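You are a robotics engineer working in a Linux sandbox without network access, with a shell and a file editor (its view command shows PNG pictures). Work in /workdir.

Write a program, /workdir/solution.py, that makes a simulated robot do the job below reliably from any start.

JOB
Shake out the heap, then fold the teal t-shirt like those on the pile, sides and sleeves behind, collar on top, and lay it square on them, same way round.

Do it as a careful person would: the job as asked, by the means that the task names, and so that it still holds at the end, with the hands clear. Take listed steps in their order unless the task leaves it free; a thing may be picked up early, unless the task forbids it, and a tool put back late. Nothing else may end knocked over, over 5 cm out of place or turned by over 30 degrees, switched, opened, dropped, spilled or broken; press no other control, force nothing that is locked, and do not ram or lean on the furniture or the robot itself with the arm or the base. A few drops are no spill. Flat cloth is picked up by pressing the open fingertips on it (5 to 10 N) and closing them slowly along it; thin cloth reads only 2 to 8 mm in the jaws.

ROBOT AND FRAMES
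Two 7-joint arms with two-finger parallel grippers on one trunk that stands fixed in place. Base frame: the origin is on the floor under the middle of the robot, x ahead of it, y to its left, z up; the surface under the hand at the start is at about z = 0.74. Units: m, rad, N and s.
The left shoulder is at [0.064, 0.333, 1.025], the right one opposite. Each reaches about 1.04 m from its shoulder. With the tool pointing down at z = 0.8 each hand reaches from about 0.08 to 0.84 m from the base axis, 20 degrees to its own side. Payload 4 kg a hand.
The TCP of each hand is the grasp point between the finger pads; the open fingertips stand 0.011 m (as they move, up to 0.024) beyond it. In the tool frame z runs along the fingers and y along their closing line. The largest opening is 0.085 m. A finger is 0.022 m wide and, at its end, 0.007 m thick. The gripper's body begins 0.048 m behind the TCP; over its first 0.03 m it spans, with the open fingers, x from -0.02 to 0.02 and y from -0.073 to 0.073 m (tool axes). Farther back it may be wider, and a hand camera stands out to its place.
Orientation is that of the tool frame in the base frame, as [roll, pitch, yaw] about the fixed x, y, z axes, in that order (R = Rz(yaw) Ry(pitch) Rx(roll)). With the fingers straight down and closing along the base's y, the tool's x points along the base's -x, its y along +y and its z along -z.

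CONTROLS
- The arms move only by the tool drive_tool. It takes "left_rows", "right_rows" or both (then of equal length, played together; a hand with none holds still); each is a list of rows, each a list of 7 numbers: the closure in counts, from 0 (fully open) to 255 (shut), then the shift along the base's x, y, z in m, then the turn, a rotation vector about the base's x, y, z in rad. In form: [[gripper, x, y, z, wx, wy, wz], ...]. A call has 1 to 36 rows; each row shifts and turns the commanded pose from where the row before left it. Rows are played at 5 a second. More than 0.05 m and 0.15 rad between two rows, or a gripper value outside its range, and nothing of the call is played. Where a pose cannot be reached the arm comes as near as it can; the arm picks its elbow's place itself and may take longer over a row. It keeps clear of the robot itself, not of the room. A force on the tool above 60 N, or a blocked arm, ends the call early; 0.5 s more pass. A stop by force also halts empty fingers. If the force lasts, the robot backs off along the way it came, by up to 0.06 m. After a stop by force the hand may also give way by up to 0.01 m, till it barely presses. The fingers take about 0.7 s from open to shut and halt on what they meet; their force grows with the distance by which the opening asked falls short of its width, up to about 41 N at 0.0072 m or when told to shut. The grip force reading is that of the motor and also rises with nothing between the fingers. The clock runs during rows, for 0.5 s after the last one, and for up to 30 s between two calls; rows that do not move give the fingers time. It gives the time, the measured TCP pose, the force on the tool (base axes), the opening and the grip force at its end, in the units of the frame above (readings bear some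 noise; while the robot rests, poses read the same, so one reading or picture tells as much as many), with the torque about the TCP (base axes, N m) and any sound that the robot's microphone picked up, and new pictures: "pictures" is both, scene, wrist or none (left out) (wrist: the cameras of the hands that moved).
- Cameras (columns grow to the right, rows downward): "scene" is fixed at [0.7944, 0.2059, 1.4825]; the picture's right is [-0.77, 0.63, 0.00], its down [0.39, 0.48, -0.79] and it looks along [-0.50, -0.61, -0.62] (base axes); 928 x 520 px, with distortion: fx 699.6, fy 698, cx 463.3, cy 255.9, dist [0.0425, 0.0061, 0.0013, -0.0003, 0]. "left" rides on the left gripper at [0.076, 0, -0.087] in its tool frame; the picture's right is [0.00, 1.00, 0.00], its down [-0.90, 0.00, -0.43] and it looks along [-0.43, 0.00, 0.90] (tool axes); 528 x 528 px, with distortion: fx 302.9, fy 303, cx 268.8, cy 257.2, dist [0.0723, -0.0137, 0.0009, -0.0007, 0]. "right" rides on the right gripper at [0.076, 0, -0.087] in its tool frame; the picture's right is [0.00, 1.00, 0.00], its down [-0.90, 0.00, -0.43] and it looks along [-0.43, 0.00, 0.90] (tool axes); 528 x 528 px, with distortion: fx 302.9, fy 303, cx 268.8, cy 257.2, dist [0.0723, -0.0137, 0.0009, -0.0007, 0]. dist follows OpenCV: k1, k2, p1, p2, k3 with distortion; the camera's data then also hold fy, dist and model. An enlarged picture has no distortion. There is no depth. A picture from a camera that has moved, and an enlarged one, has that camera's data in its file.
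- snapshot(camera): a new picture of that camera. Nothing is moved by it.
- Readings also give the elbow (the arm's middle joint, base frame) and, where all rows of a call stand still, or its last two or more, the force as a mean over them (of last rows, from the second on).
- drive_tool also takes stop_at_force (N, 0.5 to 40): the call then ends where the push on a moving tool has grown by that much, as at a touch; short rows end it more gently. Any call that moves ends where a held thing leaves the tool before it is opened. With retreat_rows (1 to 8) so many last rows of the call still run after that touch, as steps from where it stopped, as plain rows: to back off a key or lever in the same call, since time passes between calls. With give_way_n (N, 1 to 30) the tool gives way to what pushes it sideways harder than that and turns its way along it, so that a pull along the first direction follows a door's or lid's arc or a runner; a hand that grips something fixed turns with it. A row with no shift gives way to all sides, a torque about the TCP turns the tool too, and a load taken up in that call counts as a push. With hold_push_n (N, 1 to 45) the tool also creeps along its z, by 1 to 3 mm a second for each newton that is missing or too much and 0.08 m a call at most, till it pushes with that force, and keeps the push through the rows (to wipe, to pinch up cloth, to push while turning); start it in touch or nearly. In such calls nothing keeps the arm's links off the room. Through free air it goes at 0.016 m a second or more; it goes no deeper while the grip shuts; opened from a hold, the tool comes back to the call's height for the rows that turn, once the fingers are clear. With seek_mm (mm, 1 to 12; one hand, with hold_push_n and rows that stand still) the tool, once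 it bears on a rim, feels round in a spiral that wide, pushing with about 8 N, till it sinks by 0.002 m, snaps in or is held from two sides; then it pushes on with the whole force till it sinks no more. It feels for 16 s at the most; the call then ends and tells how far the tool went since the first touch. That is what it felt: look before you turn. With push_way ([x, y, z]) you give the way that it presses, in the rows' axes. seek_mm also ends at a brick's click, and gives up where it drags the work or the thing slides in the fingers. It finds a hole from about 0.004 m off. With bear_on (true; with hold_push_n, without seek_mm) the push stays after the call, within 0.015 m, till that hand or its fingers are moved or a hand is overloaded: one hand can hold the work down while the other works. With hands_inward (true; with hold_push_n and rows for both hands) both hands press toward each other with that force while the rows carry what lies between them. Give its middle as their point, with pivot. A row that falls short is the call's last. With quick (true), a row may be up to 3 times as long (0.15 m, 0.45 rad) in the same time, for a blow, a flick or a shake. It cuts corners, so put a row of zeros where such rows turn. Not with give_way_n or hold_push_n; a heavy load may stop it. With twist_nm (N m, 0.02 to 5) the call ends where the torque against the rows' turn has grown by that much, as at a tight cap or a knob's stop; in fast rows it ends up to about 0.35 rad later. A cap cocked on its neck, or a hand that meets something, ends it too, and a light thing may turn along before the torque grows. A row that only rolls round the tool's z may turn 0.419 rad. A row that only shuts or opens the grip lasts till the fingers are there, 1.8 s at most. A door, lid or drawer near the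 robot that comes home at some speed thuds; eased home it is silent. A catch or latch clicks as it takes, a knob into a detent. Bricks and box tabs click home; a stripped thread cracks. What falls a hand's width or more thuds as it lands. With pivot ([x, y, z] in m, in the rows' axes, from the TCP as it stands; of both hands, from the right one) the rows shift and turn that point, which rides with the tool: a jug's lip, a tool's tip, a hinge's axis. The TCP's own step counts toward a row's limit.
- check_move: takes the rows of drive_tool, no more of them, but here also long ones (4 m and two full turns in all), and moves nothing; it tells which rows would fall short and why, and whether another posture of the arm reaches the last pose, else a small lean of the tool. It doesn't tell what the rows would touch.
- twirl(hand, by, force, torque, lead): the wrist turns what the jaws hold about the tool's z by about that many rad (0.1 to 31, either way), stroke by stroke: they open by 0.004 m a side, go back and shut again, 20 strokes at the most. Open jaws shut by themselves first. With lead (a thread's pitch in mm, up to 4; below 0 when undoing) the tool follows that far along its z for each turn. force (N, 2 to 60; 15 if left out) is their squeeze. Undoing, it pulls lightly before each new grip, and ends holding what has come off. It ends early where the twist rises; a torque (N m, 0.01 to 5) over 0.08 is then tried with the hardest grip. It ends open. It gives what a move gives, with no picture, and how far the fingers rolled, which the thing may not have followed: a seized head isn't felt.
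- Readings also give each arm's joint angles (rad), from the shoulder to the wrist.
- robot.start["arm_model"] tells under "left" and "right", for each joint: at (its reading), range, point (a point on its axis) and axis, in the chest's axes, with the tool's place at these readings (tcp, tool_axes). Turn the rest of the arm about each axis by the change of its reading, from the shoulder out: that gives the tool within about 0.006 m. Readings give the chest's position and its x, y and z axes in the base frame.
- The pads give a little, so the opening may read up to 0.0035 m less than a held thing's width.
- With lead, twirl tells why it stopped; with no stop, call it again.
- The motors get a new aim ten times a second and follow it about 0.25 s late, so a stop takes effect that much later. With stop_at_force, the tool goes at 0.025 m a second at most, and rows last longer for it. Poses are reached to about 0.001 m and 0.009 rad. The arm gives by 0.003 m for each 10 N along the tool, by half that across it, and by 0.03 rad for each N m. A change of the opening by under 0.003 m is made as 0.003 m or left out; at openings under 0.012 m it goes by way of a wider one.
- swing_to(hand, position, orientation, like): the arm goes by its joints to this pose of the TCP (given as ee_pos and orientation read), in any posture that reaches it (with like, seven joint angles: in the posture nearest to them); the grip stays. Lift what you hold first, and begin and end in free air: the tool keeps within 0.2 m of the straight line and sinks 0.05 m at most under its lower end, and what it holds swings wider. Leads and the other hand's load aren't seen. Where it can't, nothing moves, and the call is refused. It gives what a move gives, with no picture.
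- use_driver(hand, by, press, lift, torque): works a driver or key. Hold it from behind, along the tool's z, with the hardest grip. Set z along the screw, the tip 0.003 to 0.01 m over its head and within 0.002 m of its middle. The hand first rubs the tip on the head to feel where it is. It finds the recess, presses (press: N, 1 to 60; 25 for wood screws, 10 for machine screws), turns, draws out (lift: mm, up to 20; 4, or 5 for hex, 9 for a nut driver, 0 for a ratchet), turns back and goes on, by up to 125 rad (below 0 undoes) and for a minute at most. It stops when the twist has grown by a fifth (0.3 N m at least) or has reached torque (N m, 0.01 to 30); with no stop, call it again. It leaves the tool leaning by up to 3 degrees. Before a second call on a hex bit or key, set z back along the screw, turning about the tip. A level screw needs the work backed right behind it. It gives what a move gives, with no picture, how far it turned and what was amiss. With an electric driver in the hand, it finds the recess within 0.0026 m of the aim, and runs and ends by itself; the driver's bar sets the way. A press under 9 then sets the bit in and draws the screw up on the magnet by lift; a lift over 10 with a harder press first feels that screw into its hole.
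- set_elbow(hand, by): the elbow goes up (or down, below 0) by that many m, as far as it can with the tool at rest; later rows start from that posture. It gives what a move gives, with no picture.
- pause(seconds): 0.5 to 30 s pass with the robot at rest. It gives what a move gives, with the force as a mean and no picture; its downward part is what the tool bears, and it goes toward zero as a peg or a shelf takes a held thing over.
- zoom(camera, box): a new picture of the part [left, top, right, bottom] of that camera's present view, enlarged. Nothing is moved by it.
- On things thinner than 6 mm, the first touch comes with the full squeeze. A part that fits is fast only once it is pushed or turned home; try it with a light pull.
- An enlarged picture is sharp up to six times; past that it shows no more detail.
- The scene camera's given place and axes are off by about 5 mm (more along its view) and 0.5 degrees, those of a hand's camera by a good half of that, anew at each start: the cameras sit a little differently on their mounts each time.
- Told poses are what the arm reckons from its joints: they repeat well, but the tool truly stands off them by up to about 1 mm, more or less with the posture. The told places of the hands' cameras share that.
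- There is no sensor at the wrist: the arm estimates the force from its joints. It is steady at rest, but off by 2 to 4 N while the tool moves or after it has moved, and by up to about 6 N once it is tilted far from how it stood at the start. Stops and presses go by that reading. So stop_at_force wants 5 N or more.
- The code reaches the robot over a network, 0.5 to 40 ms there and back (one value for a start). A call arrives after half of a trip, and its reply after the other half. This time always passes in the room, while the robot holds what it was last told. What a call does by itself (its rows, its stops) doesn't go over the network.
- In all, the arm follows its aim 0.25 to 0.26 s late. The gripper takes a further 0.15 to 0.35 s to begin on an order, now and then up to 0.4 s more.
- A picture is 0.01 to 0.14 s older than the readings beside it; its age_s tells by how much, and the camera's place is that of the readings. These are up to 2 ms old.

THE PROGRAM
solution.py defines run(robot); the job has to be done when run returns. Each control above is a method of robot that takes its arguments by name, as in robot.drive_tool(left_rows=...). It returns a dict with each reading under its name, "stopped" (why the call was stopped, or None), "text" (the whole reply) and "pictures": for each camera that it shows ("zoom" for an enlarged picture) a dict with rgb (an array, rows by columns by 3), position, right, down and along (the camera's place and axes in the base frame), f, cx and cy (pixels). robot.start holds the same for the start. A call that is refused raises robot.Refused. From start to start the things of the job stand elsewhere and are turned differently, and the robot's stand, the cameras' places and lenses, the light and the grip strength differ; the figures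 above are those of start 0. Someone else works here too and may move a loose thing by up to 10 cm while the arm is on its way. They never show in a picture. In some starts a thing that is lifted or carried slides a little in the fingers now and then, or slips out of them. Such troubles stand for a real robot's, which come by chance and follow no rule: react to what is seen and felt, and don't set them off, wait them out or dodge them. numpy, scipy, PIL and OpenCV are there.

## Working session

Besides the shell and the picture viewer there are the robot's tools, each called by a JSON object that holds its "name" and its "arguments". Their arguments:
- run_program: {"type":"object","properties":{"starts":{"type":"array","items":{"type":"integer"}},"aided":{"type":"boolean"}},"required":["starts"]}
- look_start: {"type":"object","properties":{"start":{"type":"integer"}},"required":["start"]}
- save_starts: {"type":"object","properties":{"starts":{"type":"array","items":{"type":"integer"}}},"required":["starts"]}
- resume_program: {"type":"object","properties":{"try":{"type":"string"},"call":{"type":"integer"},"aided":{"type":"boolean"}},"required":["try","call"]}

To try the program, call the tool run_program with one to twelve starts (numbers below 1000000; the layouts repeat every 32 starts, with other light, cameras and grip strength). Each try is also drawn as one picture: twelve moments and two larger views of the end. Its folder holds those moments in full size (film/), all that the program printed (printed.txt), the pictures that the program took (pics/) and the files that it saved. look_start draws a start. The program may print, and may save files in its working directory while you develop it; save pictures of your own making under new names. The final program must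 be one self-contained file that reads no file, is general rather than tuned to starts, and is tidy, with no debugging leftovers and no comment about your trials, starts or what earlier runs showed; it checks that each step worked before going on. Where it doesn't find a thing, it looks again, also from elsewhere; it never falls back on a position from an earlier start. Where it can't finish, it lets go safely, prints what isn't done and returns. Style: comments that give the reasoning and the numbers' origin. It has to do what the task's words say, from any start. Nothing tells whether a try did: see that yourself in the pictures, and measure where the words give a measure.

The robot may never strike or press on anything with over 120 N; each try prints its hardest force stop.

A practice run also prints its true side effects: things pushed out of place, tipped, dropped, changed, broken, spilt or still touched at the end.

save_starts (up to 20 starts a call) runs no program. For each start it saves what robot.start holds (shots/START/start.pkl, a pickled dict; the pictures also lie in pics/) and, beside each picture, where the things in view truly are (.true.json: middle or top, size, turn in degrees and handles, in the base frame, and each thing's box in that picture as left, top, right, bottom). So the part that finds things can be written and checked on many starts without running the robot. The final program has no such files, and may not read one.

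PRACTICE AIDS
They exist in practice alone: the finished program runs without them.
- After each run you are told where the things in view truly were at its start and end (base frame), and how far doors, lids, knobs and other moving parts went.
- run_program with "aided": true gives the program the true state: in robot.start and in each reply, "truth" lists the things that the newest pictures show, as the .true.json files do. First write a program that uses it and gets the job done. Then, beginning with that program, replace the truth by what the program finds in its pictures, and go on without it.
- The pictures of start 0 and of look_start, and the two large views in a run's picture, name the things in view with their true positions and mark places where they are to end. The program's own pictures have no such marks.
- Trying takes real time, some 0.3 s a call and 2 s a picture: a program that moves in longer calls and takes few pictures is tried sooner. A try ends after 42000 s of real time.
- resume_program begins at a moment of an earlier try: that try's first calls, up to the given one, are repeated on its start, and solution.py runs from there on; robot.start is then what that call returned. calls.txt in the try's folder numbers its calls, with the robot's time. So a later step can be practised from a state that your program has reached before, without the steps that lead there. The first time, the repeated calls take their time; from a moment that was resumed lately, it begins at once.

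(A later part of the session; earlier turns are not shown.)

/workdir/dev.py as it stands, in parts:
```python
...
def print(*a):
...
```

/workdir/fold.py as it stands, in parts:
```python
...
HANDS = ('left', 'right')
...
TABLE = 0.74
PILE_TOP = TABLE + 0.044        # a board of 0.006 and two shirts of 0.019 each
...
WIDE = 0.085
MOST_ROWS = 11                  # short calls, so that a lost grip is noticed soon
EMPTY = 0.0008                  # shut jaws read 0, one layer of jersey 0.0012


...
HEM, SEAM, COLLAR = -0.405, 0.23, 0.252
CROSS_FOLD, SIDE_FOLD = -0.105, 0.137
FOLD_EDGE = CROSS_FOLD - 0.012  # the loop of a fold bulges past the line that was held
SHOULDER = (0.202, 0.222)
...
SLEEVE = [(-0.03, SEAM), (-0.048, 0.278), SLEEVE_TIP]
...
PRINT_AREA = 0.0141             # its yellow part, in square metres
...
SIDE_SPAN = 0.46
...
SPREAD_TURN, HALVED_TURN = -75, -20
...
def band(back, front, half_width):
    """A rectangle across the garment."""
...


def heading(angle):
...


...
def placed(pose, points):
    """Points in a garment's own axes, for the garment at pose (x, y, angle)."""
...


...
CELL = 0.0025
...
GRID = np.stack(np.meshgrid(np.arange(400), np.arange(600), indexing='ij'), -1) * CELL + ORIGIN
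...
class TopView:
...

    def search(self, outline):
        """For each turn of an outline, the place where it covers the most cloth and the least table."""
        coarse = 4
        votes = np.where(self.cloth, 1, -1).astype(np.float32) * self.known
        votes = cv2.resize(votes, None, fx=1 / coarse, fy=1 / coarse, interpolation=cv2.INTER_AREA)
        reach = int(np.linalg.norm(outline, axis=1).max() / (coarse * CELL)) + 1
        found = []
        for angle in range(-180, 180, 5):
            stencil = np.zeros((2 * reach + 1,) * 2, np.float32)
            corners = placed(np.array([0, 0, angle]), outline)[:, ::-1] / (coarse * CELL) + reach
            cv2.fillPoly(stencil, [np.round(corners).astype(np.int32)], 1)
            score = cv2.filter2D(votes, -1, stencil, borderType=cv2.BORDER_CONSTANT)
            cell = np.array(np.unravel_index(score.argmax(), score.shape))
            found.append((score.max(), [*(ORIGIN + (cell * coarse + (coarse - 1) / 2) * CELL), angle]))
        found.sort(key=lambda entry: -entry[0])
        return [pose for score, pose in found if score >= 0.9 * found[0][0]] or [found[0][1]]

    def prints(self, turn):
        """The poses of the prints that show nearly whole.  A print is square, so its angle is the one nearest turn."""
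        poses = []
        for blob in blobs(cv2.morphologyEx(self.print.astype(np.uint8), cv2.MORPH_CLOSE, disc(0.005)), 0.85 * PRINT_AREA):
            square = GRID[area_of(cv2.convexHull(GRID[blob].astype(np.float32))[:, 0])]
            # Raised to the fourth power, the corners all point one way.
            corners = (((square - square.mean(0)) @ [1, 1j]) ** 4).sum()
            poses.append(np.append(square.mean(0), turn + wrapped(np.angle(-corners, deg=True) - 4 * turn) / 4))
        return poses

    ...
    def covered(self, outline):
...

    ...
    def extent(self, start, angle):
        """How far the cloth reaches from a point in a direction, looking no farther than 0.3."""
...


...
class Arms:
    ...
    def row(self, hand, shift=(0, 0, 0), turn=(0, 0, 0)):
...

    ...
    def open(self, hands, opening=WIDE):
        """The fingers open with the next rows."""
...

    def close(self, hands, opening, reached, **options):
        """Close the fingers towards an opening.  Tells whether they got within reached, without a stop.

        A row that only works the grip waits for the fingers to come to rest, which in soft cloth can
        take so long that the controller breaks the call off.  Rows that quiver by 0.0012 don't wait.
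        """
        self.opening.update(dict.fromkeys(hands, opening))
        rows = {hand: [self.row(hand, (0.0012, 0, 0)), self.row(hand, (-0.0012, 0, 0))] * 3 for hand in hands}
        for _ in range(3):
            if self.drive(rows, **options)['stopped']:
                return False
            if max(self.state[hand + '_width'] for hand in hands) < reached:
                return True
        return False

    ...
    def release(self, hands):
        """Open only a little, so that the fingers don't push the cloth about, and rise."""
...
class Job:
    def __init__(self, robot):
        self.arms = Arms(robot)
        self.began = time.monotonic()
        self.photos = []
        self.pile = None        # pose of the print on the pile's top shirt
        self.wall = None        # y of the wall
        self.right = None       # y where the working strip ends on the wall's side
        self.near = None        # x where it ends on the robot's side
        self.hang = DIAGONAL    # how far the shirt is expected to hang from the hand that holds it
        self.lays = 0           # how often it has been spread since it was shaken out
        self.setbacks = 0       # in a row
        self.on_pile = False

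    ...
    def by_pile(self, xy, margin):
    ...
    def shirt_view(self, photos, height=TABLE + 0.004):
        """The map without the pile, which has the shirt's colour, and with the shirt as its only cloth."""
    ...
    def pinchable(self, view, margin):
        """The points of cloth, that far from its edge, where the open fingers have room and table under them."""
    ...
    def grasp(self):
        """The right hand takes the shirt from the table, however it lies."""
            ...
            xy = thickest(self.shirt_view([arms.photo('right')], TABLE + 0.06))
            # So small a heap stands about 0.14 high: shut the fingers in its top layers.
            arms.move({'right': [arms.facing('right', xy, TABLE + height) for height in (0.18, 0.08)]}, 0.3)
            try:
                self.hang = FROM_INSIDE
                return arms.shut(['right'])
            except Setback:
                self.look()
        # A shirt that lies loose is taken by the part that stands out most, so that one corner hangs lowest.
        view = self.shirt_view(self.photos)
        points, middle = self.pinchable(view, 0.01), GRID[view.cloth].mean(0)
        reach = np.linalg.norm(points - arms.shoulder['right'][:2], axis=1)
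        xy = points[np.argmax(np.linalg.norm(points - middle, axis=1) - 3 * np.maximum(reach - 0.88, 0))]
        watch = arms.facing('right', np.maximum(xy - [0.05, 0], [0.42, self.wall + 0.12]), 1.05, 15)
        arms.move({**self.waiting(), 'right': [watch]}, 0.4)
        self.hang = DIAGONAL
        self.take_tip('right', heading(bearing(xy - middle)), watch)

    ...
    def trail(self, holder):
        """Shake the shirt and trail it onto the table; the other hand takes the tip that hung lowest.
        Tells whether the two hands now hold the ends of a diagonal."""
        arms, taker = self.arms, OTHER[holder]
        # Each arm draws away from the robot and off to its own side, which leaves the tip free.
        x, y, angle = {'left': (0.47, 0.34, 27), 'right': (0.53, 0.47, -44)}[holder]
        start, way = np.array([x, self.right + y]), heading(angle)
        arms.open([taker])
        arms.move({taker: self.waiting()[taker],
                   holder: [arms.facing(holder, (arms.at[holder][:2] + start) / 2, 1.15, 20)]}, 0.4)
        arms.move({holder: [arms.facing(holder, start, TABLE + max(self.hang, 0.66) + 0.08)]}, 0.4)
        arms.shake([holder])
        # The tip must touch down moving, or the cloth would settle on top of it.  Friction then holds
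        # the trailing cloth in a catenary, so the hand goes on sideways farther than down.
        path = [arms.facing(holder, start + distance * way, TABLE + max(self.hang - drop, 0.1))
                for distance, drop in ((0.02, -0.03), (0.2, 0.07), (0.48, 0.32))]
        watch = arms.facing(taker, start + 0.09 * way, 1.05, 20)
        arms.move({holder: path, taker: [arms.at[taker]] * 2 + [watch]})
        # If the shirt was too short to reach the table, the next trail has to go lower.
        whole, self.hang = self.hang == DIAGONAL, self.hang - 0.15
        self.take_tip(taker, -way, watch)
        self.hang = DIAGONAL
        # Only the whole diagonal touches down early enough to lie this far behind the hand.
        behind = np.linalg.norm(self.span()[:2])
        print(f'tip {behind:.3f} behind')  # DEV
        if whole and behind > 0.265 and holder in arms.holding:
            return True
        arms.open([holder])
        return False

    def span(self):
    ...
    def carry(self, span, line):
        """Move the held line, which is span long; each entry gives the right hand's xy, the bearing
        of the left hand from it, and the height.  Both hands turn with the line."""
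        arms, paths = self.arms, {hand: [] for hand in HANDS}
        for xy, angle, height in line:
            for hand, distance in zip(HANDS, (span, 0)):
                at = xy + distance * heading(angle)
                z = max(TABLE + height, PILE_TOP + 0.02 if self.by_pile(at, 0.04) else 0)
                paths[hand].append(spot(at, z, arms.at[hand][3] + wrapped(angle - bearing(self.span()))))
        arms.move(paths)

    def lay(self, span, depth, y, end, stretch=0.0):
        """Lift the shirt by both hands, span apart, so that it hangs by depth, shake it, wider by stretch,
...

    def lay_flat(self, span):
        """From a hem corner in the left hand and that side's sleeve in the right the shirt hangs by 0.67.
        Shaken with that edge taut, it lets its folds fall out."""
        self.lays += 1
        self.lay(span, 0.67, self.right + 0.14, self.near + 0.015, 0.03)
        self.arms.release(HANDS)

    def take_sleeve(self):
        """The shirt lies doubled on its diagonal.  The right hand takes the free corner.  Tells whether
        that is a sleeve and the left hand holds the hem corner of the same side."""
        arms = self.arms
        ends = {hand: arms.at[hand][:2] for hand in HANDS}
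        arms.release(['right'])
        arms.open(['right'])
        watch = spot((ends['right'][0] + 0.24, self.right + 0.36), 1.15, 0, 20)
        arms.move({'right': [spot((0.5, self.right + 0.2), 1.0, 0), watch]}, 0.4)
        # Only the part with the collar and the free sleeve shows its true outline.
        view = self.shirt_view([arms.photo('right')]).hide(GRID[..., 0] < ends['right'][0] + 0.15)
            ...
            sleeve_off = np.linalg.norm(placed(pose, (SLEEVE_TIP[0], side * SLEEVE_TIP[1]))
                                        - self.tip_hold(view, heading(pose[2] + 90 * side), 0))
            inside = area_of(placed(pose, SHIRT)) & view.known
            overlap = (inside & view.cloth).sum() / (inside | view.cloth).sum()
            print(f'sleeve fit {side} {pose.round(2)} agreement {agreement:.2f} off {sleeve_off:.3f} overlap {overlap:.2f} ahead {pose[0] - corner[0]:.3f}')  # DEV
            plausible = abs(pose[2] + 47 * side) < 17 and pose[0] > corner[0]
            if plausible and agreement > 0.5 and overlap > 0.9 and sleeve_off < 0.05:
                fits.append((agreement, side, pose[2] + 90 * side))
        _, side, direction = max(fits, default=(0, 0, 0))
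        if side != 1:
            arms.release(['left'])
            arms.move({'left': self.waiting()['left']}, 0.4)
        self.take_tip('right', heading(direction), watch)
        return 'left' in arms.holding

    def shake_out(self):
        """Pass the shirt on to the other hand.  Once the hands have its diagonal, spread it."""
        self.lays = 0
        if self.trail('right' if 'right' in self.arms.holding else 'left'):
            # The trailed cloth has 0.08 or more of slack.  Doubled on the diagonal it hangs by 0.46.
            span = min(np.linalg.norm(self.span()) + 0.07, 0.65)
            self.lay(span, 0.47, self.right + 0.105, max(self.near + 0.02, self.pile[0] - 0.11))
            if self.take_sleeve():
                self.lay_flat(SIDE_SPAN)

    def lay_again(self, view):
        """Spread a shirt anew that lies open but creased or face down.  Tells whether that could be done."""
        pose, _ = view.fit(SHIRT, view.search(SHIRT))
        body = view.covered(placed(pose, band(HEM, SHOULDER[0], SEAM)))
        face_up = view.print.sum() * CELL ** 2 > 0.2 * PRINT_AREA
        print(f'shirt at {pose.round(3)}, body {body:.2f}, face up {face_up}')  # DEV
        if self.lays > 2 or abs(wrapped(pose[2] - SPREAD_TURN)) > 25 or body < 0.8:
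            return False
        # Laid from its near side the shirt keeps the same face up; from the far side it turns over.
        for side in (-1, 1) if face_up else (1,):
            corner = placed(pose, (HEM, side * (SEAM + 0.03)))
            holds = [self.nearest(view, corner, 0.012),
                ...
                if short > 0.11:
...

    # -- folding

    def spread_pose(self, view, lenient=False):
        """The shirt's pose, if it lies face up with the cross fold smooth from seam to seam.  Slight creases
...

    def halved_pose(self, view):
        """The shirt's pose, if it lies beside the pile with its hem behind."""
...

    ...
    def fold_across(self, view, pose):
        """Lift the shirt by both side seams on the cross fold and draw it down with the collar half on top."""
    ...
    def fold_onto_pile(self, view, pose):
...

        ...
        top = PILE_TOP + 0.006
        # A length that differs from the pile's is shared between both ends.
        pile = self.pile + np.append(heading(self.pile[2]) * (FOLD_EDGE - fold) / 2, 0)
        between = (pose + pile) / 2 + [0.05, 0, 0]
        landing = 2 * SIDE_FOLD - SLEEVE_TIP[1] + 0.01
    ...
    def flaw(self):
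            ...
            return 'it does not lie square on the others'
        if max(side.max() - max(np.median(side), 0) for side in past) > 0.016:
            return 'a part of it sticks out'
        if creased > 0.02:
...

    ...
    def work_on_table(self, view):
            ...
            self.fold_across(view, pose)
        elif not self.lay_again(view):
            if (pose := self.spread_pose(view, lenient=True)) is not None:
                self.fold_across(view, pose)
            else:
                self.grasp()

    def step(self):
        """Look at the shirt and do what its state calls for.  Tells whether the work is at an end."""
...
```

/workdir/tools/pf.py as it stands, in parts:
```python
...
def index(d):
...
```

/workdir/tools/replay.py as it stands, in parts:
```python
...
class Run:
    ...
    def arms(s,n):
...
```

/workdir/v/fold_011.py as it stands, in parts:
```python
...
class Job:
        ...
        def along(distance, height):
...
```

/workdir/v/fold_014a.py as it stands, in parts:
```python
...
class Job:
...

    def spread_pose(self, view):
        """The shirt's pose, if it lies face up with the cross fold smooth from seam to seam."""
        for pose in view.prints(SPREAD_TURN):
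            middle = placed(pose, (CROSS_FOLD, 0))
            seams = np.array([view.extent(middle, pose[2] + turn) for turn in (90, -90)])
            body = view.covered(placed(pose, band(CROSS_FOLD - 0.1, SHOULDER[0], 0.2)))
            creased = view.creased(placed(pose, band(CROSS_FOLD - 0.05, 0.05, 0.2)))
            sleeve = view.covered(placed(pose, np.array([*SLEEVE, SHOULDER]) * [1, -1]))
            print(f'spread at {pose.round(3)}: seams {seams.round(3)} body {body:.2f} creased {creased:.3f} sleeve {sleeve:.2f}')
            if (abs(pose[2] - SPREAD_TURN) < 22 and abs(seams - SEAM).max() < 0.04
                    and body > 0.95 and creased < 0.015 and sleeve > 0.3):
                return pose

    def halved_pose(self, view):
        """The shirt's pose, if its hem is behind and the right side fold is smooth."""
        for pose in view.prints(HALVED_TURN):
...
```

View /workdir/v/a.png

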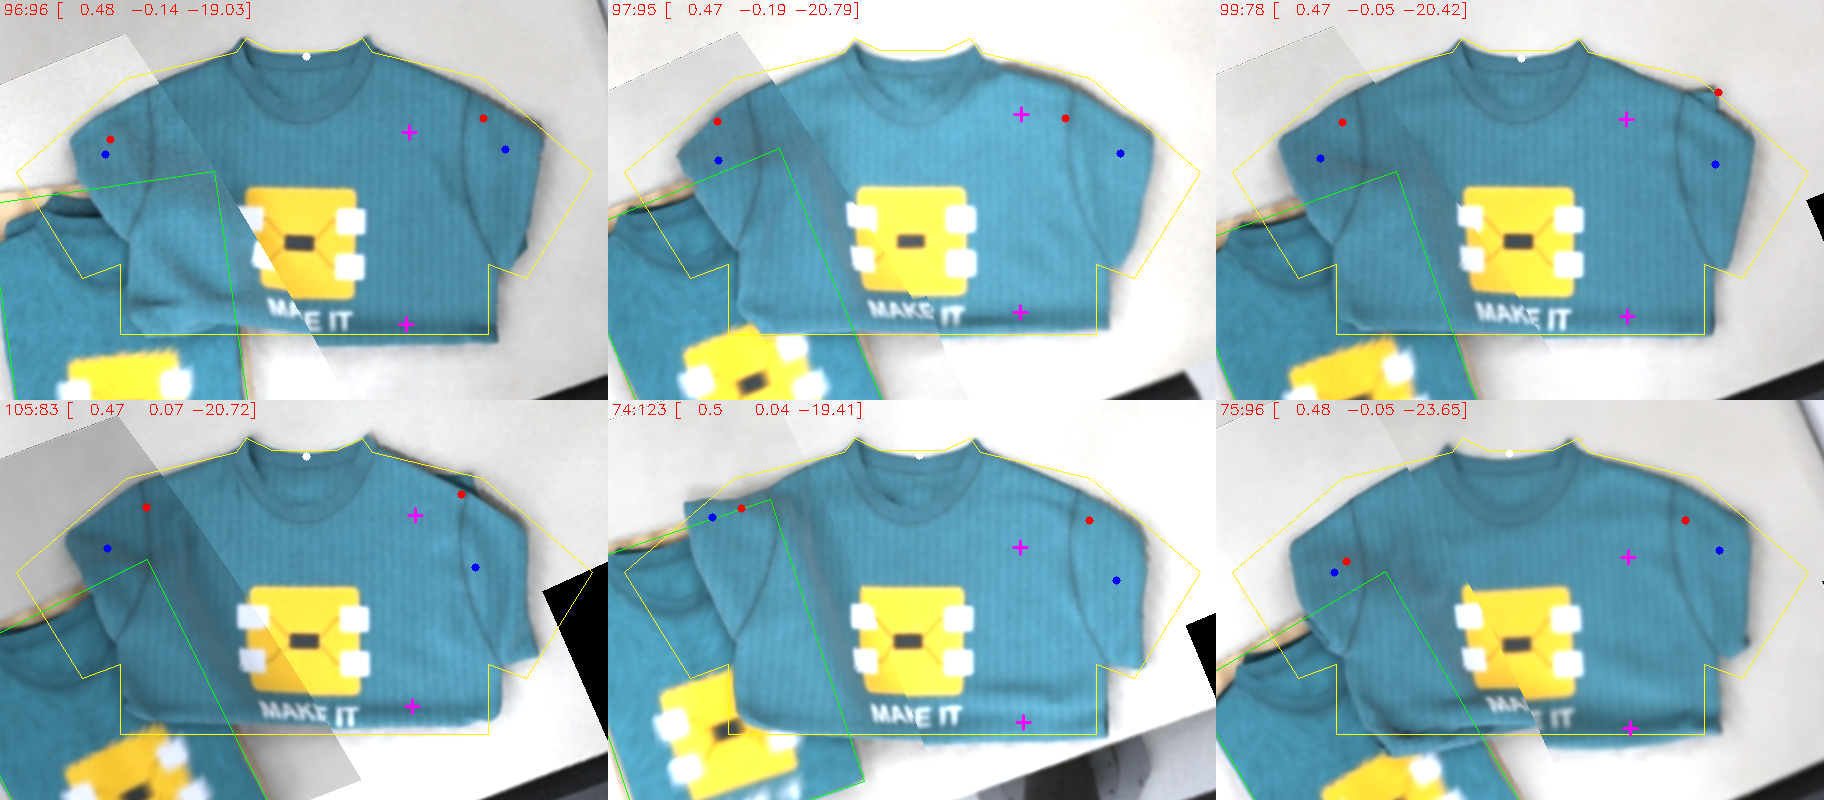

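```bash
cd /workdir/tools; cat final.py; python final.py 4 1000 0.795 016_start96:113 016_start97:111 016_start99:94 016_start105:99
```

```text
# usage: final.py per px_per_m z run:call[,call] ... : view in the pile's axes (truth), red = pile's true box, green = +-2.5 cm
from replay import *
per,k,z=int(sys.argv[1]),float(sys.argv[2]),float(sys.argv[3]); ims=[]
for a in sys.argv[4:]:
    name,calls=a.split(':'); R=Run(name)
    P0=[t for x in R.L if x[2] for t in x[2].get('truth',[]) if t['name'].startswith('folded') and t['centre'][2]>.77][-1]
    pose=np.array([*P0['centre'][:2],P0['yaw']+90])
    for n in map(int,calls.split(',')):
        g=np.stack(np.meshgrid(np.arange(.25,-.25,-1/k),np.arange(.21,-.21,-1/k),indexing='ij'),-1); W=np.dstack([fold.placed(pose,g),np.full(g.shape[:2],z)])
        ph=R.photo(n); u,v=fold.project(ph.picture,W); im=cv2.remap(np.clip(ph.rgb*1.3,0,255).astype(np.uint8)[...,::-1].copy(),u,v,cv2.INTER_CUBIC)
        P=lambda q:(int(round((.21-q[1])*k)),int(round((.25-q[0])*k)))
        for m,c in((0,(0,0,255)),(.025,(0,200,0)),(-.025,(0,200,0))): cv2.rectangle(im,P((.186+m,.143+m)),P((-.186-m,-.143-m)),c,1)
        T=R.truth(n)
        if T and 'own_corners' in T:
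            for q,c in zip(fold.own(pose,np.array(T['own_corners']+[T['neck']])[:,:2]),[(0,0,255)]*2+[(255,0,0)]*2+[(255,255,255)]): cv2.circle(im,P(q),3,c,-1)
            for q in fold.own(pose,np.array(T['corners'])[:,:2]): cv2.circle(im,P(q),3,(255,0,255),-1)
        cv2.putText(im,f"{R.n}:{n} top {T and T.get('top_z')} eye {fold.own(pose,ph.eye[:2]).round(2)}",(3,14),0,.45,(0,0,255),1); ims.append(im)
sheet(ims,per)
```

View /workdir/v/a.png

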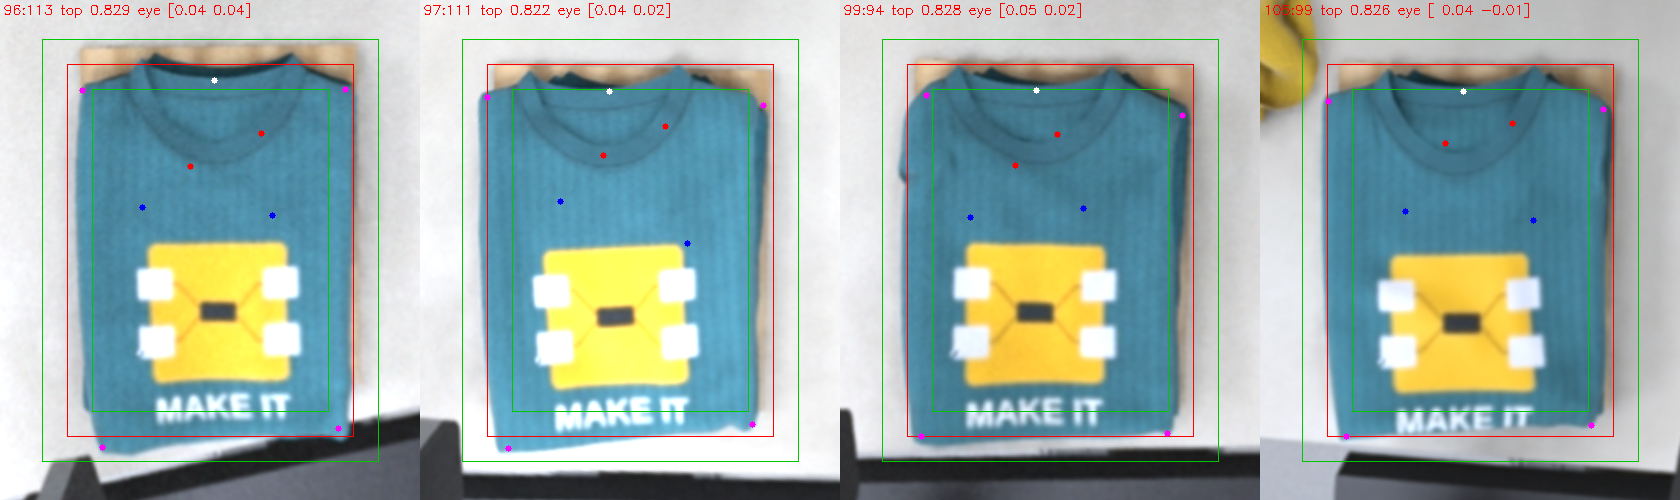

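```bash
cd /workdir/tools; python t/h.py 3 s 016_start96:61 016_start103:61 016_start127:141 016_start107:60 016_start97:60 016_start98:89 2>&1 | tail -3; cat t/dur.py | head -20
```

```text
import pickle,glob,re,sys,numpy as np
for d in sorted(glob.glob('/workdir/runs/%s_*'%sys.argv[1])):
    try: L=pickle.load(open(d+'/log.pkl','rb'))
    except Exception as e: print(d,e); continue
    W={int(m[0]):int(m[1]) for m in re.findall(r'^#(\d+) .*\(\+(\d+)\)',open(d+'/log.txt').read(),re.M)}
    t=0; out=[]
    for i,(name,k,r,where) in enumerate(L,1):
        if r is None or 'time' not in r: continue
        dt=r['time']-t; t=r['time']
        if name=='drive_tool' and where.startswith('still') :
            rows=k.get('left_rows',k.get('right_rows')); hs=[h for h in('left','right') if h+'_rows' in k]
            kind='press' if len(rows)==4 else 'close' if 'hold_push_n' in k else 'shut' if 'shut' in where else 'open'
            out.append(f"{i}{kind[0]}{len(hs)} {dt:.1f}s/{W.get(i)}w"+('!' if r['stopped'] else '')+(' '+','.join('%.1f'%(1000*r[h+'_width']) for h in hs) if kind in('close','shut') else ''))
    print(d[-11:],' | '.join(out))
```

View /workdir/v/a.png

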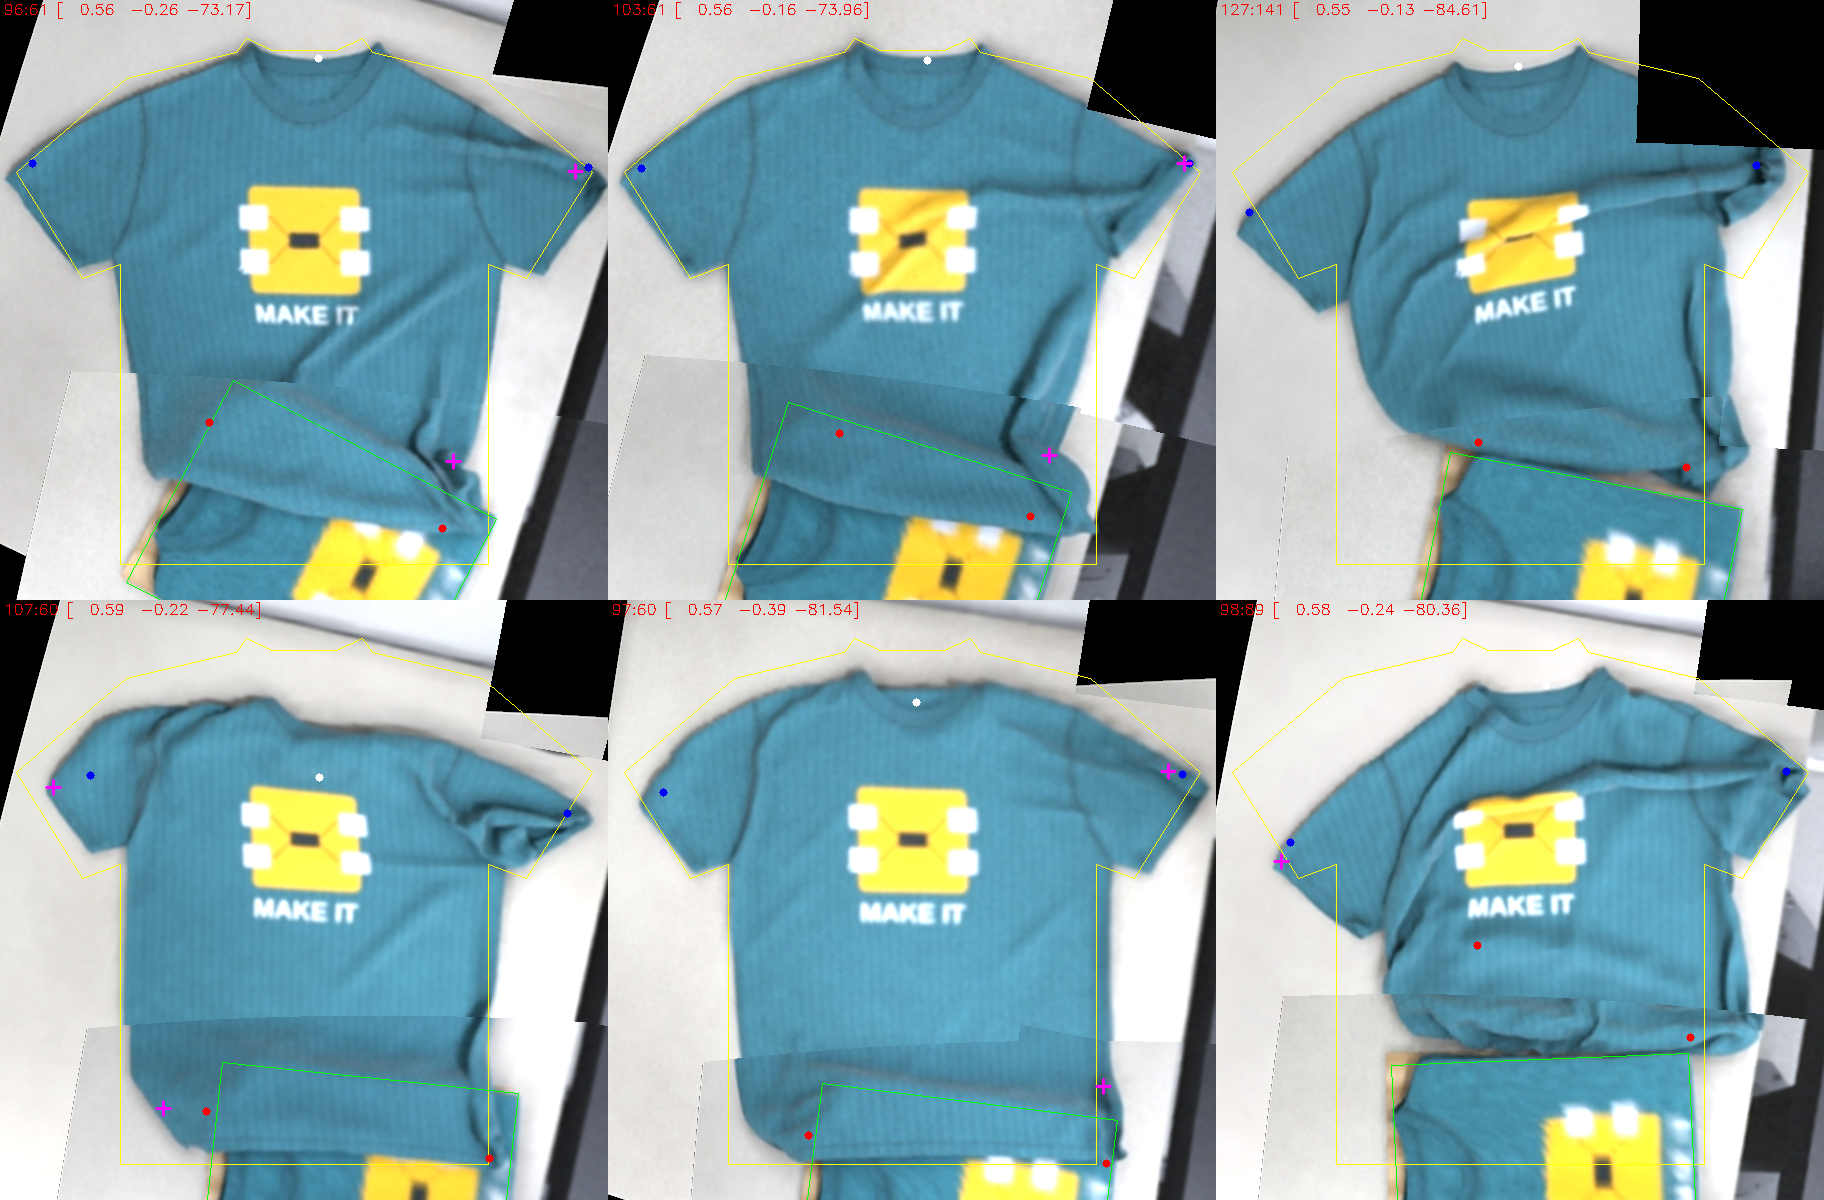

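```bash
cd /workdir; cat runs/016_*/log.txt | grep -oP '^#\d+ .*\(\+\d+\)' | sed -E 's/^#([0-9]+) (.{0,70}).*\(\+([0-9]+)\)/\3 \1 \2/' | sort -rn | head -14 | cut -c1-120; cat devrun.py; cat solution.py
```

```text
546 73 drive_tool[10] move<carry<lay<lay_flat<lay_again<work_on_table<step t=
516 83 drive_tool[11] move<lay<shake_out t=155.2 wall=9583
498 85 drive_tool[9] move<carry<fold_across<work_on_table<step t=173.8 wall=9
486 82 drive_tool[6] close<pinch<pinch<take_tip<take_sleeve<shake_out t=152.0
473 72 drive_tool[11] move<carry<lay<lay_flat<lay_again<work_on_table<step t=
440 73 drive_tool[10] move<carry<lay<lay_flat<lay_again<work_on_table<step t=
428 75 drive_tool[11] move<lay<shake_out t=143.9 wall=8823
419 20 drive_tool[6] close<shut<grasp<work_on_table<step t=37.5 wall=644
415 82 drive_tool[6] close<pinch<pinch<fold_onto_pile<work_on_table<step t=15
402 72 drive_tool[10] move<carry<lay<lay_flat<lay_again<work_on_table<step t=
387 78 drive_tool[7] move<carry<lay<shake_out t=149.9 wall=9568
383 18 drive_tool[10] move<shake<trail<shake_out t=37.6 wall=1551
378 15 drive_tool[6] close<shut<grasp<work_on_table<step t=34.9 wall=867
375 14 drive_tool[6] close<shut<grasp<work_on_table<step t=29.6 wall=581
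"""development only: run fold.py with logging and inspection pictures"""
import sys; sys.path.insert(0,'/workdir')
import numpy as np, traceback, shutil, time
import fold, logbot
from logbot import log
fold.print=log
def zoom(job,xyz,half=.26):
    pic=job.arms.robot.start['pictures']['scene']; P=np.array(xyz)+half*np.array([[1,1,0],[1,-1,0],[-1,1,0],[-1,-1,0]])*.8
    u,v=fold.project(pic,P); H,W=pic['rgb'].shape[:2]
    box=[int(max(u.min(),0)),int(max(v.min(),0)),int(min(u.max(),W)),int(min(v.max(),H))]
    if box[2]-box[0]>30 and box[3]-box[1]>30:
        try: job.arms.robot.zoom(camera='scene',box=box)
        except job.arms.robot.Refused: pass
def inspect(job):
    a=job.arms; p=job.pile; m=fold.placed(p,(.06,0)); zoom(job,[*m,.8])
    a.move({'left':[fold.spot(m+[-.03,0],1.08,0,15)],'right':[a.facing('right',m+[0,-.42],.98,0)]},.4); a.photo('left')
    a.move({'right':[fold.spot(m+[0,-.33],.92,-90,0)]},.4); a.photo('right')
    a.move({'left':[fold.spot(m+[.27,0],.97,0,0)]},.4); a.photo('left')
    a.move({'left':[fold.spot(m+[0.05,.3],1.0,90,0)]},.4); a.photo('left')
class Again(fold.Job):
    """inspects every finished fold, then folds again whatever the verdict"""
    def flaw(s):
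        r=fold.Job.flaw(s); log('FLAW',r)
        if not s.on_pile: return r
        R=s.arms.robot; R.limit+=200; inspect(s)
        if time.time()-R.t0>R.limit-4500: raise logbot.Abort('no time for another')
        s.look(); return r or 'practice'
def run(robot,limit,**const):
    shutil.copy('/workdir/fold.py','fold_used.txt'); log('variant',const)
    for k,v in const.items(): assert hasattr(fold,k); setattr(fold,k,v)
    R=logbot.Logged(robot,limit); job=Again(R)
    try: job.run()
    except (Exception,logbot.Abort): log(traceback.format_exc())
import sys; sys.path.insert(0,'/workdir')
import devrun
def run(robot):
    devrun.run(robot,14000)
```

```bash
cd /workdir; python - <<'E'
import glob,re,numpy as np
for b in('016','014'):
  print(b); 
  for d in sorted(glob.glob(f'runs/{b}_*')):
    M=[(float(a),float(w)) for a,w in re.findall(r'^#\d+ .* t=([\d.]+) wall=(\d+)',open(d+'/log.txt').read(),re.M)]
    if len(M)<20: continue
    t,w=np.array(M).T; g=np.arange(0,14001,700); T=np.interp(g,w,t); dT=np.diff(T)
    print(d[-8:],' '.join('%4.0f'%(700/x) if x>0.5 and g[i+1]<w[-1] else '   .' for i,x in enumerate(dT)))
E
nproc; uptime
```

```text
016
start103   24   89  105  103   57   65   65   99   75   36  118   76  128   38   73   47   49   65   51   35
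start105   20   92  113  103   57   68   68  103   85   77   36   78  137   51   85    .    .    .    .    .
start106   23  101  110   95   57   62   54   81   81   52   81   70  121  130   49   46   48   70   49   47
start107   24   87  102   66   59   60   64  106   60   37  107   73   45  109   48   43   53   60   31   68
start116   24  107  111  102   53   59   62   64   38  102   87  102   82  227   79   42   44   65   55   32
start120   22   99  102   89   51   56   63   95   61   35   96   77  159  139   62   35   39   59   64   65
start123   23   90   90   85   61   62   60   95   58   81   83   74  138   97   30   41   44   72   55   34
start127   21   99  104   82   51   56   41   94   69   73   94   56  147  112   55   44   41   34   59   30
_start96   23   82   79   67   60   64   70  102   64   40  102   63  143   38   55   34   58    .    .    .
_start97   22   89   86   61   52   54   59   77   35   93   79   30  158  120   35   60    .    .    .    .
_start98   25  105  107   98   57   65   58  105   70  103   93   64   43  135   45   24   37   65   56   30
_start99   25  100  107   92   54   64   67  119   67   86   36   83  154   50   73    .    .    .    .    .
014
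_start64   25   92   74   60   64   47   28   40   40   39   25   29   33   25   34   25   40   31   28    .
_start74   24  106   81   84   68   59   38   44   34   24   41   25   21   29   36    .    .    .    .    .
_start75   25   93   69   69   59   47   38   37   25   20   39   28    .    .    .    .    .    .    .    .
_start82   25  100   72   81   73   65   40   49   24   33   41   39   22   30   43   37   27   35   33    .
_start91   25   78   70   69   43   54   38   41   36   39   33   23   21   24   34   26   40   31   28    .
_start94   25   89   74   87   65   51   36   47   36   22   34   27   28   30   33   16   18   27   27    .
2
 20:57:13 up 21:26,  0 users,  load average: 0.07, 0.05, 0.01
```

```bash
cd /workdir; python - <<'E'
import glob,re,numpy as np,collections
S=collections.defaultdict(list)
for d in sorted(glob.glob('runs/016_*')):
    t0=0
    for m in re.finditer(r'^#(\d+) (\w+)(?:\[(\d+)\])? (\S+) t=([\d.]+) wall=(\d+) \(\+(\d+)\)',open(d+'/log.txt').read(),re.M):
        t=float(m[5]); dt=t-t0; t0=t
        if m[3]:
            k='<'.join(m[4].split('<')[:4]); k=re.sub(r'<(shake_out|work_on_table|step|lay_again).*','',k)
            S[k].append((int(m[3]),dt,int(m[7])))
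for k,v in sorted(S.items(),key=lambda kv:-sum(x[2] for x in kv[1])):
    v=np.array(v); r=v[:,2]/np.maximum(v[:,1],.5)
    print(f'{k:36} n={len(v):3} rows {v[:,0].mean():4.1f}/{v[:,0].max():2.0f} sim {np.median(v[:,1]):.1f}/{v[:,1].max():.1f} wall {np.median(v[:,2]):4.0f}/{v[:,2].max():4.0f} rate {np.median(r):4.0f}/{r.max():4.0f} total {v[:,2].sum()/12:5.0f}')
E
```

```text
(no output)
```

```bash
cd /workdir; grep -m3 -P '^#2\d ' runs/016_start96/log.txt | cut -c1-200
```

```text
#20 drive_tool[8] move<trail<shake_out t=46.2 wall=1756(+240) stop=None
#21 snapshot[0] photo<take_tip<trail<shake_out t=None wall=1759(+3) stop=None
#22 drive_tool[6] move<pinch<pinch<take_tip<trail<shake_out t=48.1 wall=1870(+111) stop=None
```

```bash
cd /workdir; cat > tools/t/ph.py <<'E'
import glob,re,sys,numpy as np,collections
S=collections.defaultdict(list)
for d in sorted(glob.glob('/workdir/runs/%s_*'%sys.argv[1])):
    t0=0
    for m in re.finditer(r'^#(\d+) (\w+)\[(\d+)\] (\S+) t=([\d.]+) wall=(\d+)\(\+(\d+)\)',open(d+'/log.txt').read(),re.M):
        t=float(m[5]); dt=t-t0; t0=t
        k='<'.join(m[4].split('<')[:4]); k=re.sub(r'<(shake_out|work_on_table|step|lay_again).*','',k)
        S[k].append((int(m[3]),dt,int(m[7])))
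for k,v in sorted(S.items(),key=lambda kv:-sum(x[2] for x in kv[1]))[:24]:
    v=np.array(v); r=v[:,2]/np.maximum(v[:,1],.5)
    print(f'{k:36} n={len(v):3} rows {v[:,0].mean():4.1f}/{v[:,0].max():2.0f} sim {np.median(v[:,1]):.1f}/{v[:,1].max():.1f} wall {np.median(v[:,2]):4.0f}/{v[:,2].max():4.0f} rate {np.median(r):4.0f}/{r.max():4.0f} total {v[:,2].sum()/12:5.0f}')
E
python tools/t/ph.py 016
```

```text
move<trail                           n=163 rows  6.7/ 9 sim 2.3/3.1 wall  155/ 374 rate   68/ 156 total  2300
close<shut<pinch<pinch               n= 87 rows  6.0/ 6 sim 1.7/2.2 wall  147/ 316 rate   84/ 186 total  1135
move<carry<lay<lay_flat              n= 67 rows  8.1/11 sim 2.8/3.9 wall  192/ 546 rate   63/ 153 total  1087
move<pinch<pinch<take_tip            n= 70 rows  7.2/11 sim 2.6/3.7 wall  132/ 346 rate   56/ 108 total   846
close<pinch<pinch<take_tip           n= 70 rows  6.0/ 6 sim 1.7/2.5 wall  124/ 486 rate   69/ 221 total   834
move<carry<lay                       n= 72 rows  5.4/ 7 sim 2.0/3.2 wall  128/ 387 rate   60/ 147 total   790
move<lay<lay_flat                    n= 47 rows  6.9/ 7 sim 2.4/3.4 wall  180/ 370 rate   75/ 147 total   760
still<pinch<pinch<take_tip           n= 77 rows  4.0/ 4 sim 1.3/2.1 wall   88/ 336 rate   64/ 258 total   655
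close<shut<grasp                     n= 21 rows  6.0/ 6 sim 1.8/2.5 wall  280/ 419 rate  156/ 182 total   513
move<shake<trail                     n= 40 rows  6.7/10 sim 2.1/3.3 wall  130/ 383 rate   54/ 120 total   464
move<lay                             n= 24 rows 10.9/11 sim 3.5/3.8 wall  186/ 516 rate   61/ 147 total   437
move<carry<fold_across               n= 20 rows  6.6/ 9 sim 2.5/3.2 wall  176/ 498 rate   73/ 195 total   356
move<take_sleeve                     n= 32 rows  6.1/ 7 sim 2.0/2.8 wall  124/ 257 rate   59/  92 total   307
still<release<take_sleeve            n= 32 rows  1.0/ 1 sim 1.4/2.4 wall   96/ 225 rate   67/ 141 total   288
move<follow<fold_onto_pile           n= 16 rows  9.2/10 sim 3.1/3.3 wall  185/ 281 rate   61/  91 total   251
move<shake<lay<lay_flat              n= 23 rows  6.0/ 6 sim 2.0/3.1 wall  116/ 245 rate   58/  96 total   248
still<release<lay_flat               n= 21 rows  1.0/ 1 sim 1.4/2.1 wall  111/ 263 rate   80/ 137 total   220
move<shake<lay                       n= 24 rows  6.0/ 6 sim 1.8/2.0 wall   96/ 227 rate   54/ 126 total   212
move<release<take_sleeve             n= 32 rows  2.0/ 2 sim 1.0/1.7 wall   64/ 169 rate   62/ 104 total   175
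close<pinch<pinch                    n=  9 rows  6.0/ 6 sim 1.7/2.2 wall  147/ 257 rate   86/ 151 total   127
move<grasp                           n= 30 rows  4.1/ 5 sim 2.2/3.1 wall   14/ 181 rate    5/  82 total   108
pinch<pinch                          n=  8 rows  3.0/ 3 sim 2.4/3.1 wall  154/ 218 rate   56/  95 total   100
still<pinch<pinch                    n= 10 rows  4.0/ 4 sim 1.3/1.4 wall  104/ 167 rate   80/ 128 total    95
close<pinch<pinch<fold_onto_pile     n=  4 rows  6.0/ 6 sim 2.2/2.4 wall  274/ 415 rate  136/ 193 total    91
```

```bash
cd /workdir; python - <<'E'
s=open('fold.py').read()
def rep(a,b):
    global s
    assert s.count(a)==1,(s.count(a),a); s=s.replace(a,b)
rep('''MOST_ROWS = 11                  # short calls, so that a lost grip is noticed soon
EMPTY = 0.0008                  # shut jaws read 0, one layer of jersey 0.0012
''','''MOST_ROWS = 6                   # in short calls a lost grip is noticed soon, and none is broken off as too slow
EMPTY = 0.0011                  # empty jaws read up to 0.0008, a single pinch of jersey 0.0014
''')
rep('''self.row(hand, (-0.0012, 0, 0))] * 3 for hand in hands}
        for _ in range(3):''','''self.row(hand, (-0.0012, 0, 0))] * 2 for hand in hands}
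        for _ in range(5):''')
rep('''                z = max(TABLE + height, PILE_TOP + 0.02 if self.by_pile(at, 0.04) else 0)
''','''                # The wad under the fingertips is up to 0.02 thick and must not drag the pile along.
                z = max(TABLE + height, PILE_TOP + 0.035 if self.by_pile(at, 0.04) else 0)
''')
rep('''        self.lays = 0           # how often it has been spread since it was shaken out
''','')
rep('''    def prints(self, turn):''','''    def shows_print(self):
        return self.print.sum() * CELL ** 2 > 0.1 * PRINT_AREA

    def prints(self, turn):''')
# search is no longer needed
a=s.index('    def search(self, outline):'); b=s.index('    def shows_print(self):'); s=s[:a]+s[b:]
rep('''        # A shirt that lies loose is taken by the part that stands out most, so that one corner hangs lowest.
        view = self.shirt_view(self.photos)
        points, middle = self.pinchable(view, 0.01), GRID[view.cloth].mean(0)
        reach = np.linalg.norm(points - arms.shoulder['right'][:2], axis=1)
        xy = points[np.argmax(np.linalg.norm(points - middle, axis=1) - 3 * np.maximum(reach - 0.88, 0))]
''','''        # A shirt that lies loose is taken by a tip, so that one corner hangs lowest.  From its own left sleeve
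        # the shaking out ends face up; once spread, that is the far sleeve if the print shows, else the near one.
        view = self.shirt_view(self.photos)
        points, middle = self.pinchable(view, 0.01), GRID[view.cloth].mean(0)
        reach = np.linalg.norm(points - arms.shoulder['right'][:2], axis=1)
        xy = points[np.argmax(points @ heading(0 if view.shows_print() else -160) - 3 * np.maximum(reach - 0.9, 0))]
''')
rep('''        # Only the whole diagonal touches down early enough to lie this far behind the hand.
        behind = np.linalg.norm(self.span()[:2])
        print(f'tip {behind:.3f} behind')  # DEV
        if whole and behind > 0.265 and holder in arms.holding:
''','''        # Only a diagonal touches down early enough to lie 0.265 behind the hand.  The left hand needs the very
        # corner of the hem, since from beside it the shirt hangs in ridges; that makes 0.43 or more.
        behind = np.linalg.norm(self.span()[:2])
        print(f'tip {behind:.3f} behind')  # DEV
        if whole and behind > {'left': 0.36, 'right': 0.265}[holder] and holder in arms.holding:
''')
a=s.index('    def lay_flat(self, span):'); b=s.index('    def take_sleeve(self):'); s=s[:a]+s[b:]
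rep('''        """The shirt lies doubled on its diagonal.  The right hand takes the free corner.  Tells whether
        that is a sleeve and the left hand holds the hem corner of the same side."""''',
'''        """The shirt lies doubled on its diagonal.  The right hand takes the free sleeve.  Tells whether
        the left hand holds the hem corner below it, and the shirt will land face up from these two."""''')
rep('''        _, side, direction = max(fits, default=(0, 0, 0))
        if side != 1:
''','''        # Where nothing fits, the right hand mostly had the collar, and then a sleeve lies ahead on its right.
        _, side, direction = max(fits, default=(0, 0, -35))
        # Lifting the sleeve turns this part over, so it has to show its back now.
        print(f'side {side}, print {view.print.sum() * CELL ** 2 / PRINT_AREA:.2f}')  # DEV
        if side != 1 or view.shows_print():
''')
rep('''        self.lays = 0
        if self.trail(''','''        if self.trail(''')
rep('''                self.lay_flat(SIDE_SPAN)
''','''                # From its side the shirt hangs by 0.67.  Shaken with that edge taut, it lets its folds fall out.
                self.lay(SIDE_SPAN, 0.67, self.right + 0.14, self.near + 0.015, 0.03)
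                self.arms.release(HANDS)
''')
a=s.index('    def lay_again(self, view):'); b=s.index('    # -- folding'); s=s[:a]+s[b:]
a=s.index('    def spread_pose(self'); b=s.index('    def halved_pose(self')
s=s[:a]+'''    def spread_pose(self, view):
        """The shirt's pose, if it lies face up with the cross fold flat from seam to seam.  Shallow creases
        and a tucked collar fall out as it is lifted; a deep ridge pulls a seam 0.03 or more out of line."""
        for pose in view.prints(SPREAD_TURN):
            middle = placed(pose, (CROSS_FOLD, 0))
            seams = np.array([view.extent(middle, pose[2] + turn) for turn in (90, -90)])
            body = view.covered(placed(pose, band(CROSS_FOLD - 0.1, 0.1, 0.2)))
            creased = view.creased(placed(pose, band(CROSS_FOLD - 0.05, 0.05, 0.2)))
            sleeve = view.covered(placed(pose, np.array([*SLEEVE, SHOULDER]) * [1, -1]))
            print(f'spread at {pose.round(3)}: seams {seams.round(3)} body {body:.2f} creased {creased:.3f} sleeve {sleeve:.2f}')  # DEV
            flat = abs(seams - SEAM).max() < 0.026 and body > 0.95 and creased < 0.045 and sleeve > 0.3
            if flat and abs(pose[2] - SPREAD_TURN) < 22:
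                return pose

'''+s[b:]
rep('''        elif not self.lay_again(view):
            if (pose := self.spread_pose(view, lenient=True)) is not None:
                self.fold_across(view, pose)
            else:
                self.grasp()
''','''        else:
            self.grasp()
''')
rep('''        # A length that differs from the pile's is shared between both ends.
        pile = self.pile + np.append(heading(self.pile[2]) * (FOLD_EDGE - fold) / 2, 0)
''','''        # A length that differs from the pile's is shared between both ends.  The rest makes up for the
        # zigzag, which leaves the top layer 0.005 to the left and turned by a degree.
        pile = np.append(placed(self.pile, ((FOLD_EDGE - fold) / 2, -0.005)), self.pile[2] - 1)
''')
rep('''        if max(side.max() - max(np.median(side), 0) for side in past) > 0.016:
''','''        # Each half of an edge is taken by itself, so that a slight slant doesn't count.
        if max(half.max() - max(np.median(half), 0) for side in past for half in np.array_split(side, 2)) > 0.016:
''')
open('fold.py','w').write(s)
E
grep -n "lay_flat\|lay_again\|lays\b\|search(" fold.py; cat tools/t/l.py; cat sim/drytest.py | head -60
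```

```text
252:        """The pose that lays an outline on the cloth's edges, and its agreement."""
import sys,time; sys.path.insert(0,'/workdir/tools')
from replay import *
from fold import *
np.set_printoptions(suppress=True)
LOOKS={'013_start10':[56,73,89],'013_start11':[89],'013_start16':[80],'013_start18':[56,73],'013_start29':[69,86],'014_start64':[88],'014_start74':[70,88,106,123,139],'014_start75':[60,79,96,112],'014_start82':[60,104,148],'014_start91':[91,108,125],'014_start94':[70,142,157,172,187,205]}
FINAL={('013_start10',89),('014_start74',139),('014_start75',112)}
for name,N in LOOKS.items():
    R=Run(name)
    for n in N:
        J=job(R,n); J.photos=[R.photo(n),R.photo(n+1)]; print('==',name,n); t=time.process_time()
        if (name,n) in FINAL: print('  FLAW',J.flaw()); continue
        for f in('fold_onto_pile','take_collar','fold_across','grasp','lay_flat'): setattr(J,f,lambda *a,f=f:print('  ->',f,'lays',J.lays,'cpu %.1f'%(time.process_time()-t)))
        J.pinch=lambda *a:None; J.span=lambda:np.array([0,.5,0]); J.lays=1
        J.work_on_table(J.shirt_view(J.photos))
for r in (64,65,66,69,74,75,80,82,88,91,92,94):
    R=Run(f'014_start{r}') ; J=job(R,10); print(J.flaw())
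import sys; sys.path.insert(0,'/workdir')
from fake import *
import dry, fold, logbot, os
from multiprocessing import Pool
def job(n):
    out=f'/tmp/dry{n}'; os.makedirs(out,exist_ok=True); os.chdir(out); open('log.txt','w'); f=Fake(n,False,out); f.picture=lambda n:dict(rgb=np.ones((8,8,3)),position=np.ones(3),cx=1,cy=1,f=1); f.begin()
    def survey(j):
        j.arms.unpark(j.lookouts()); p=f.w.pile; j.pile=np.r_[p[:2]-.06*fold.heading(np.degrees(p[2])),np.degrees(p[2])]; j.wall=f.w.wall; j.right=max(j.wall,j.pile[1]-.7); j.near=max(.26,j.pile[0]-.17)
    R=logbot.Logged(f,1e9,False); dry.dry(R,0,survey=survey)
    W={i+1:x[3].split('<dry')[0].split('<')[-1] for i,x in enumerate(R.L)}
    print(n,f.w.wall,f.w.pile.round(2),'; '.join(f'{k}{v[0]}({v[1]} {W[v[1]]})' for k,v in f.worst.items()),[l for l in open('log.txt') if l.startswith('S')],flush=True)
with Pool(2) as p: p.map(job,[int(a) for a in sys.argv[1:]] or range(32),1)
```

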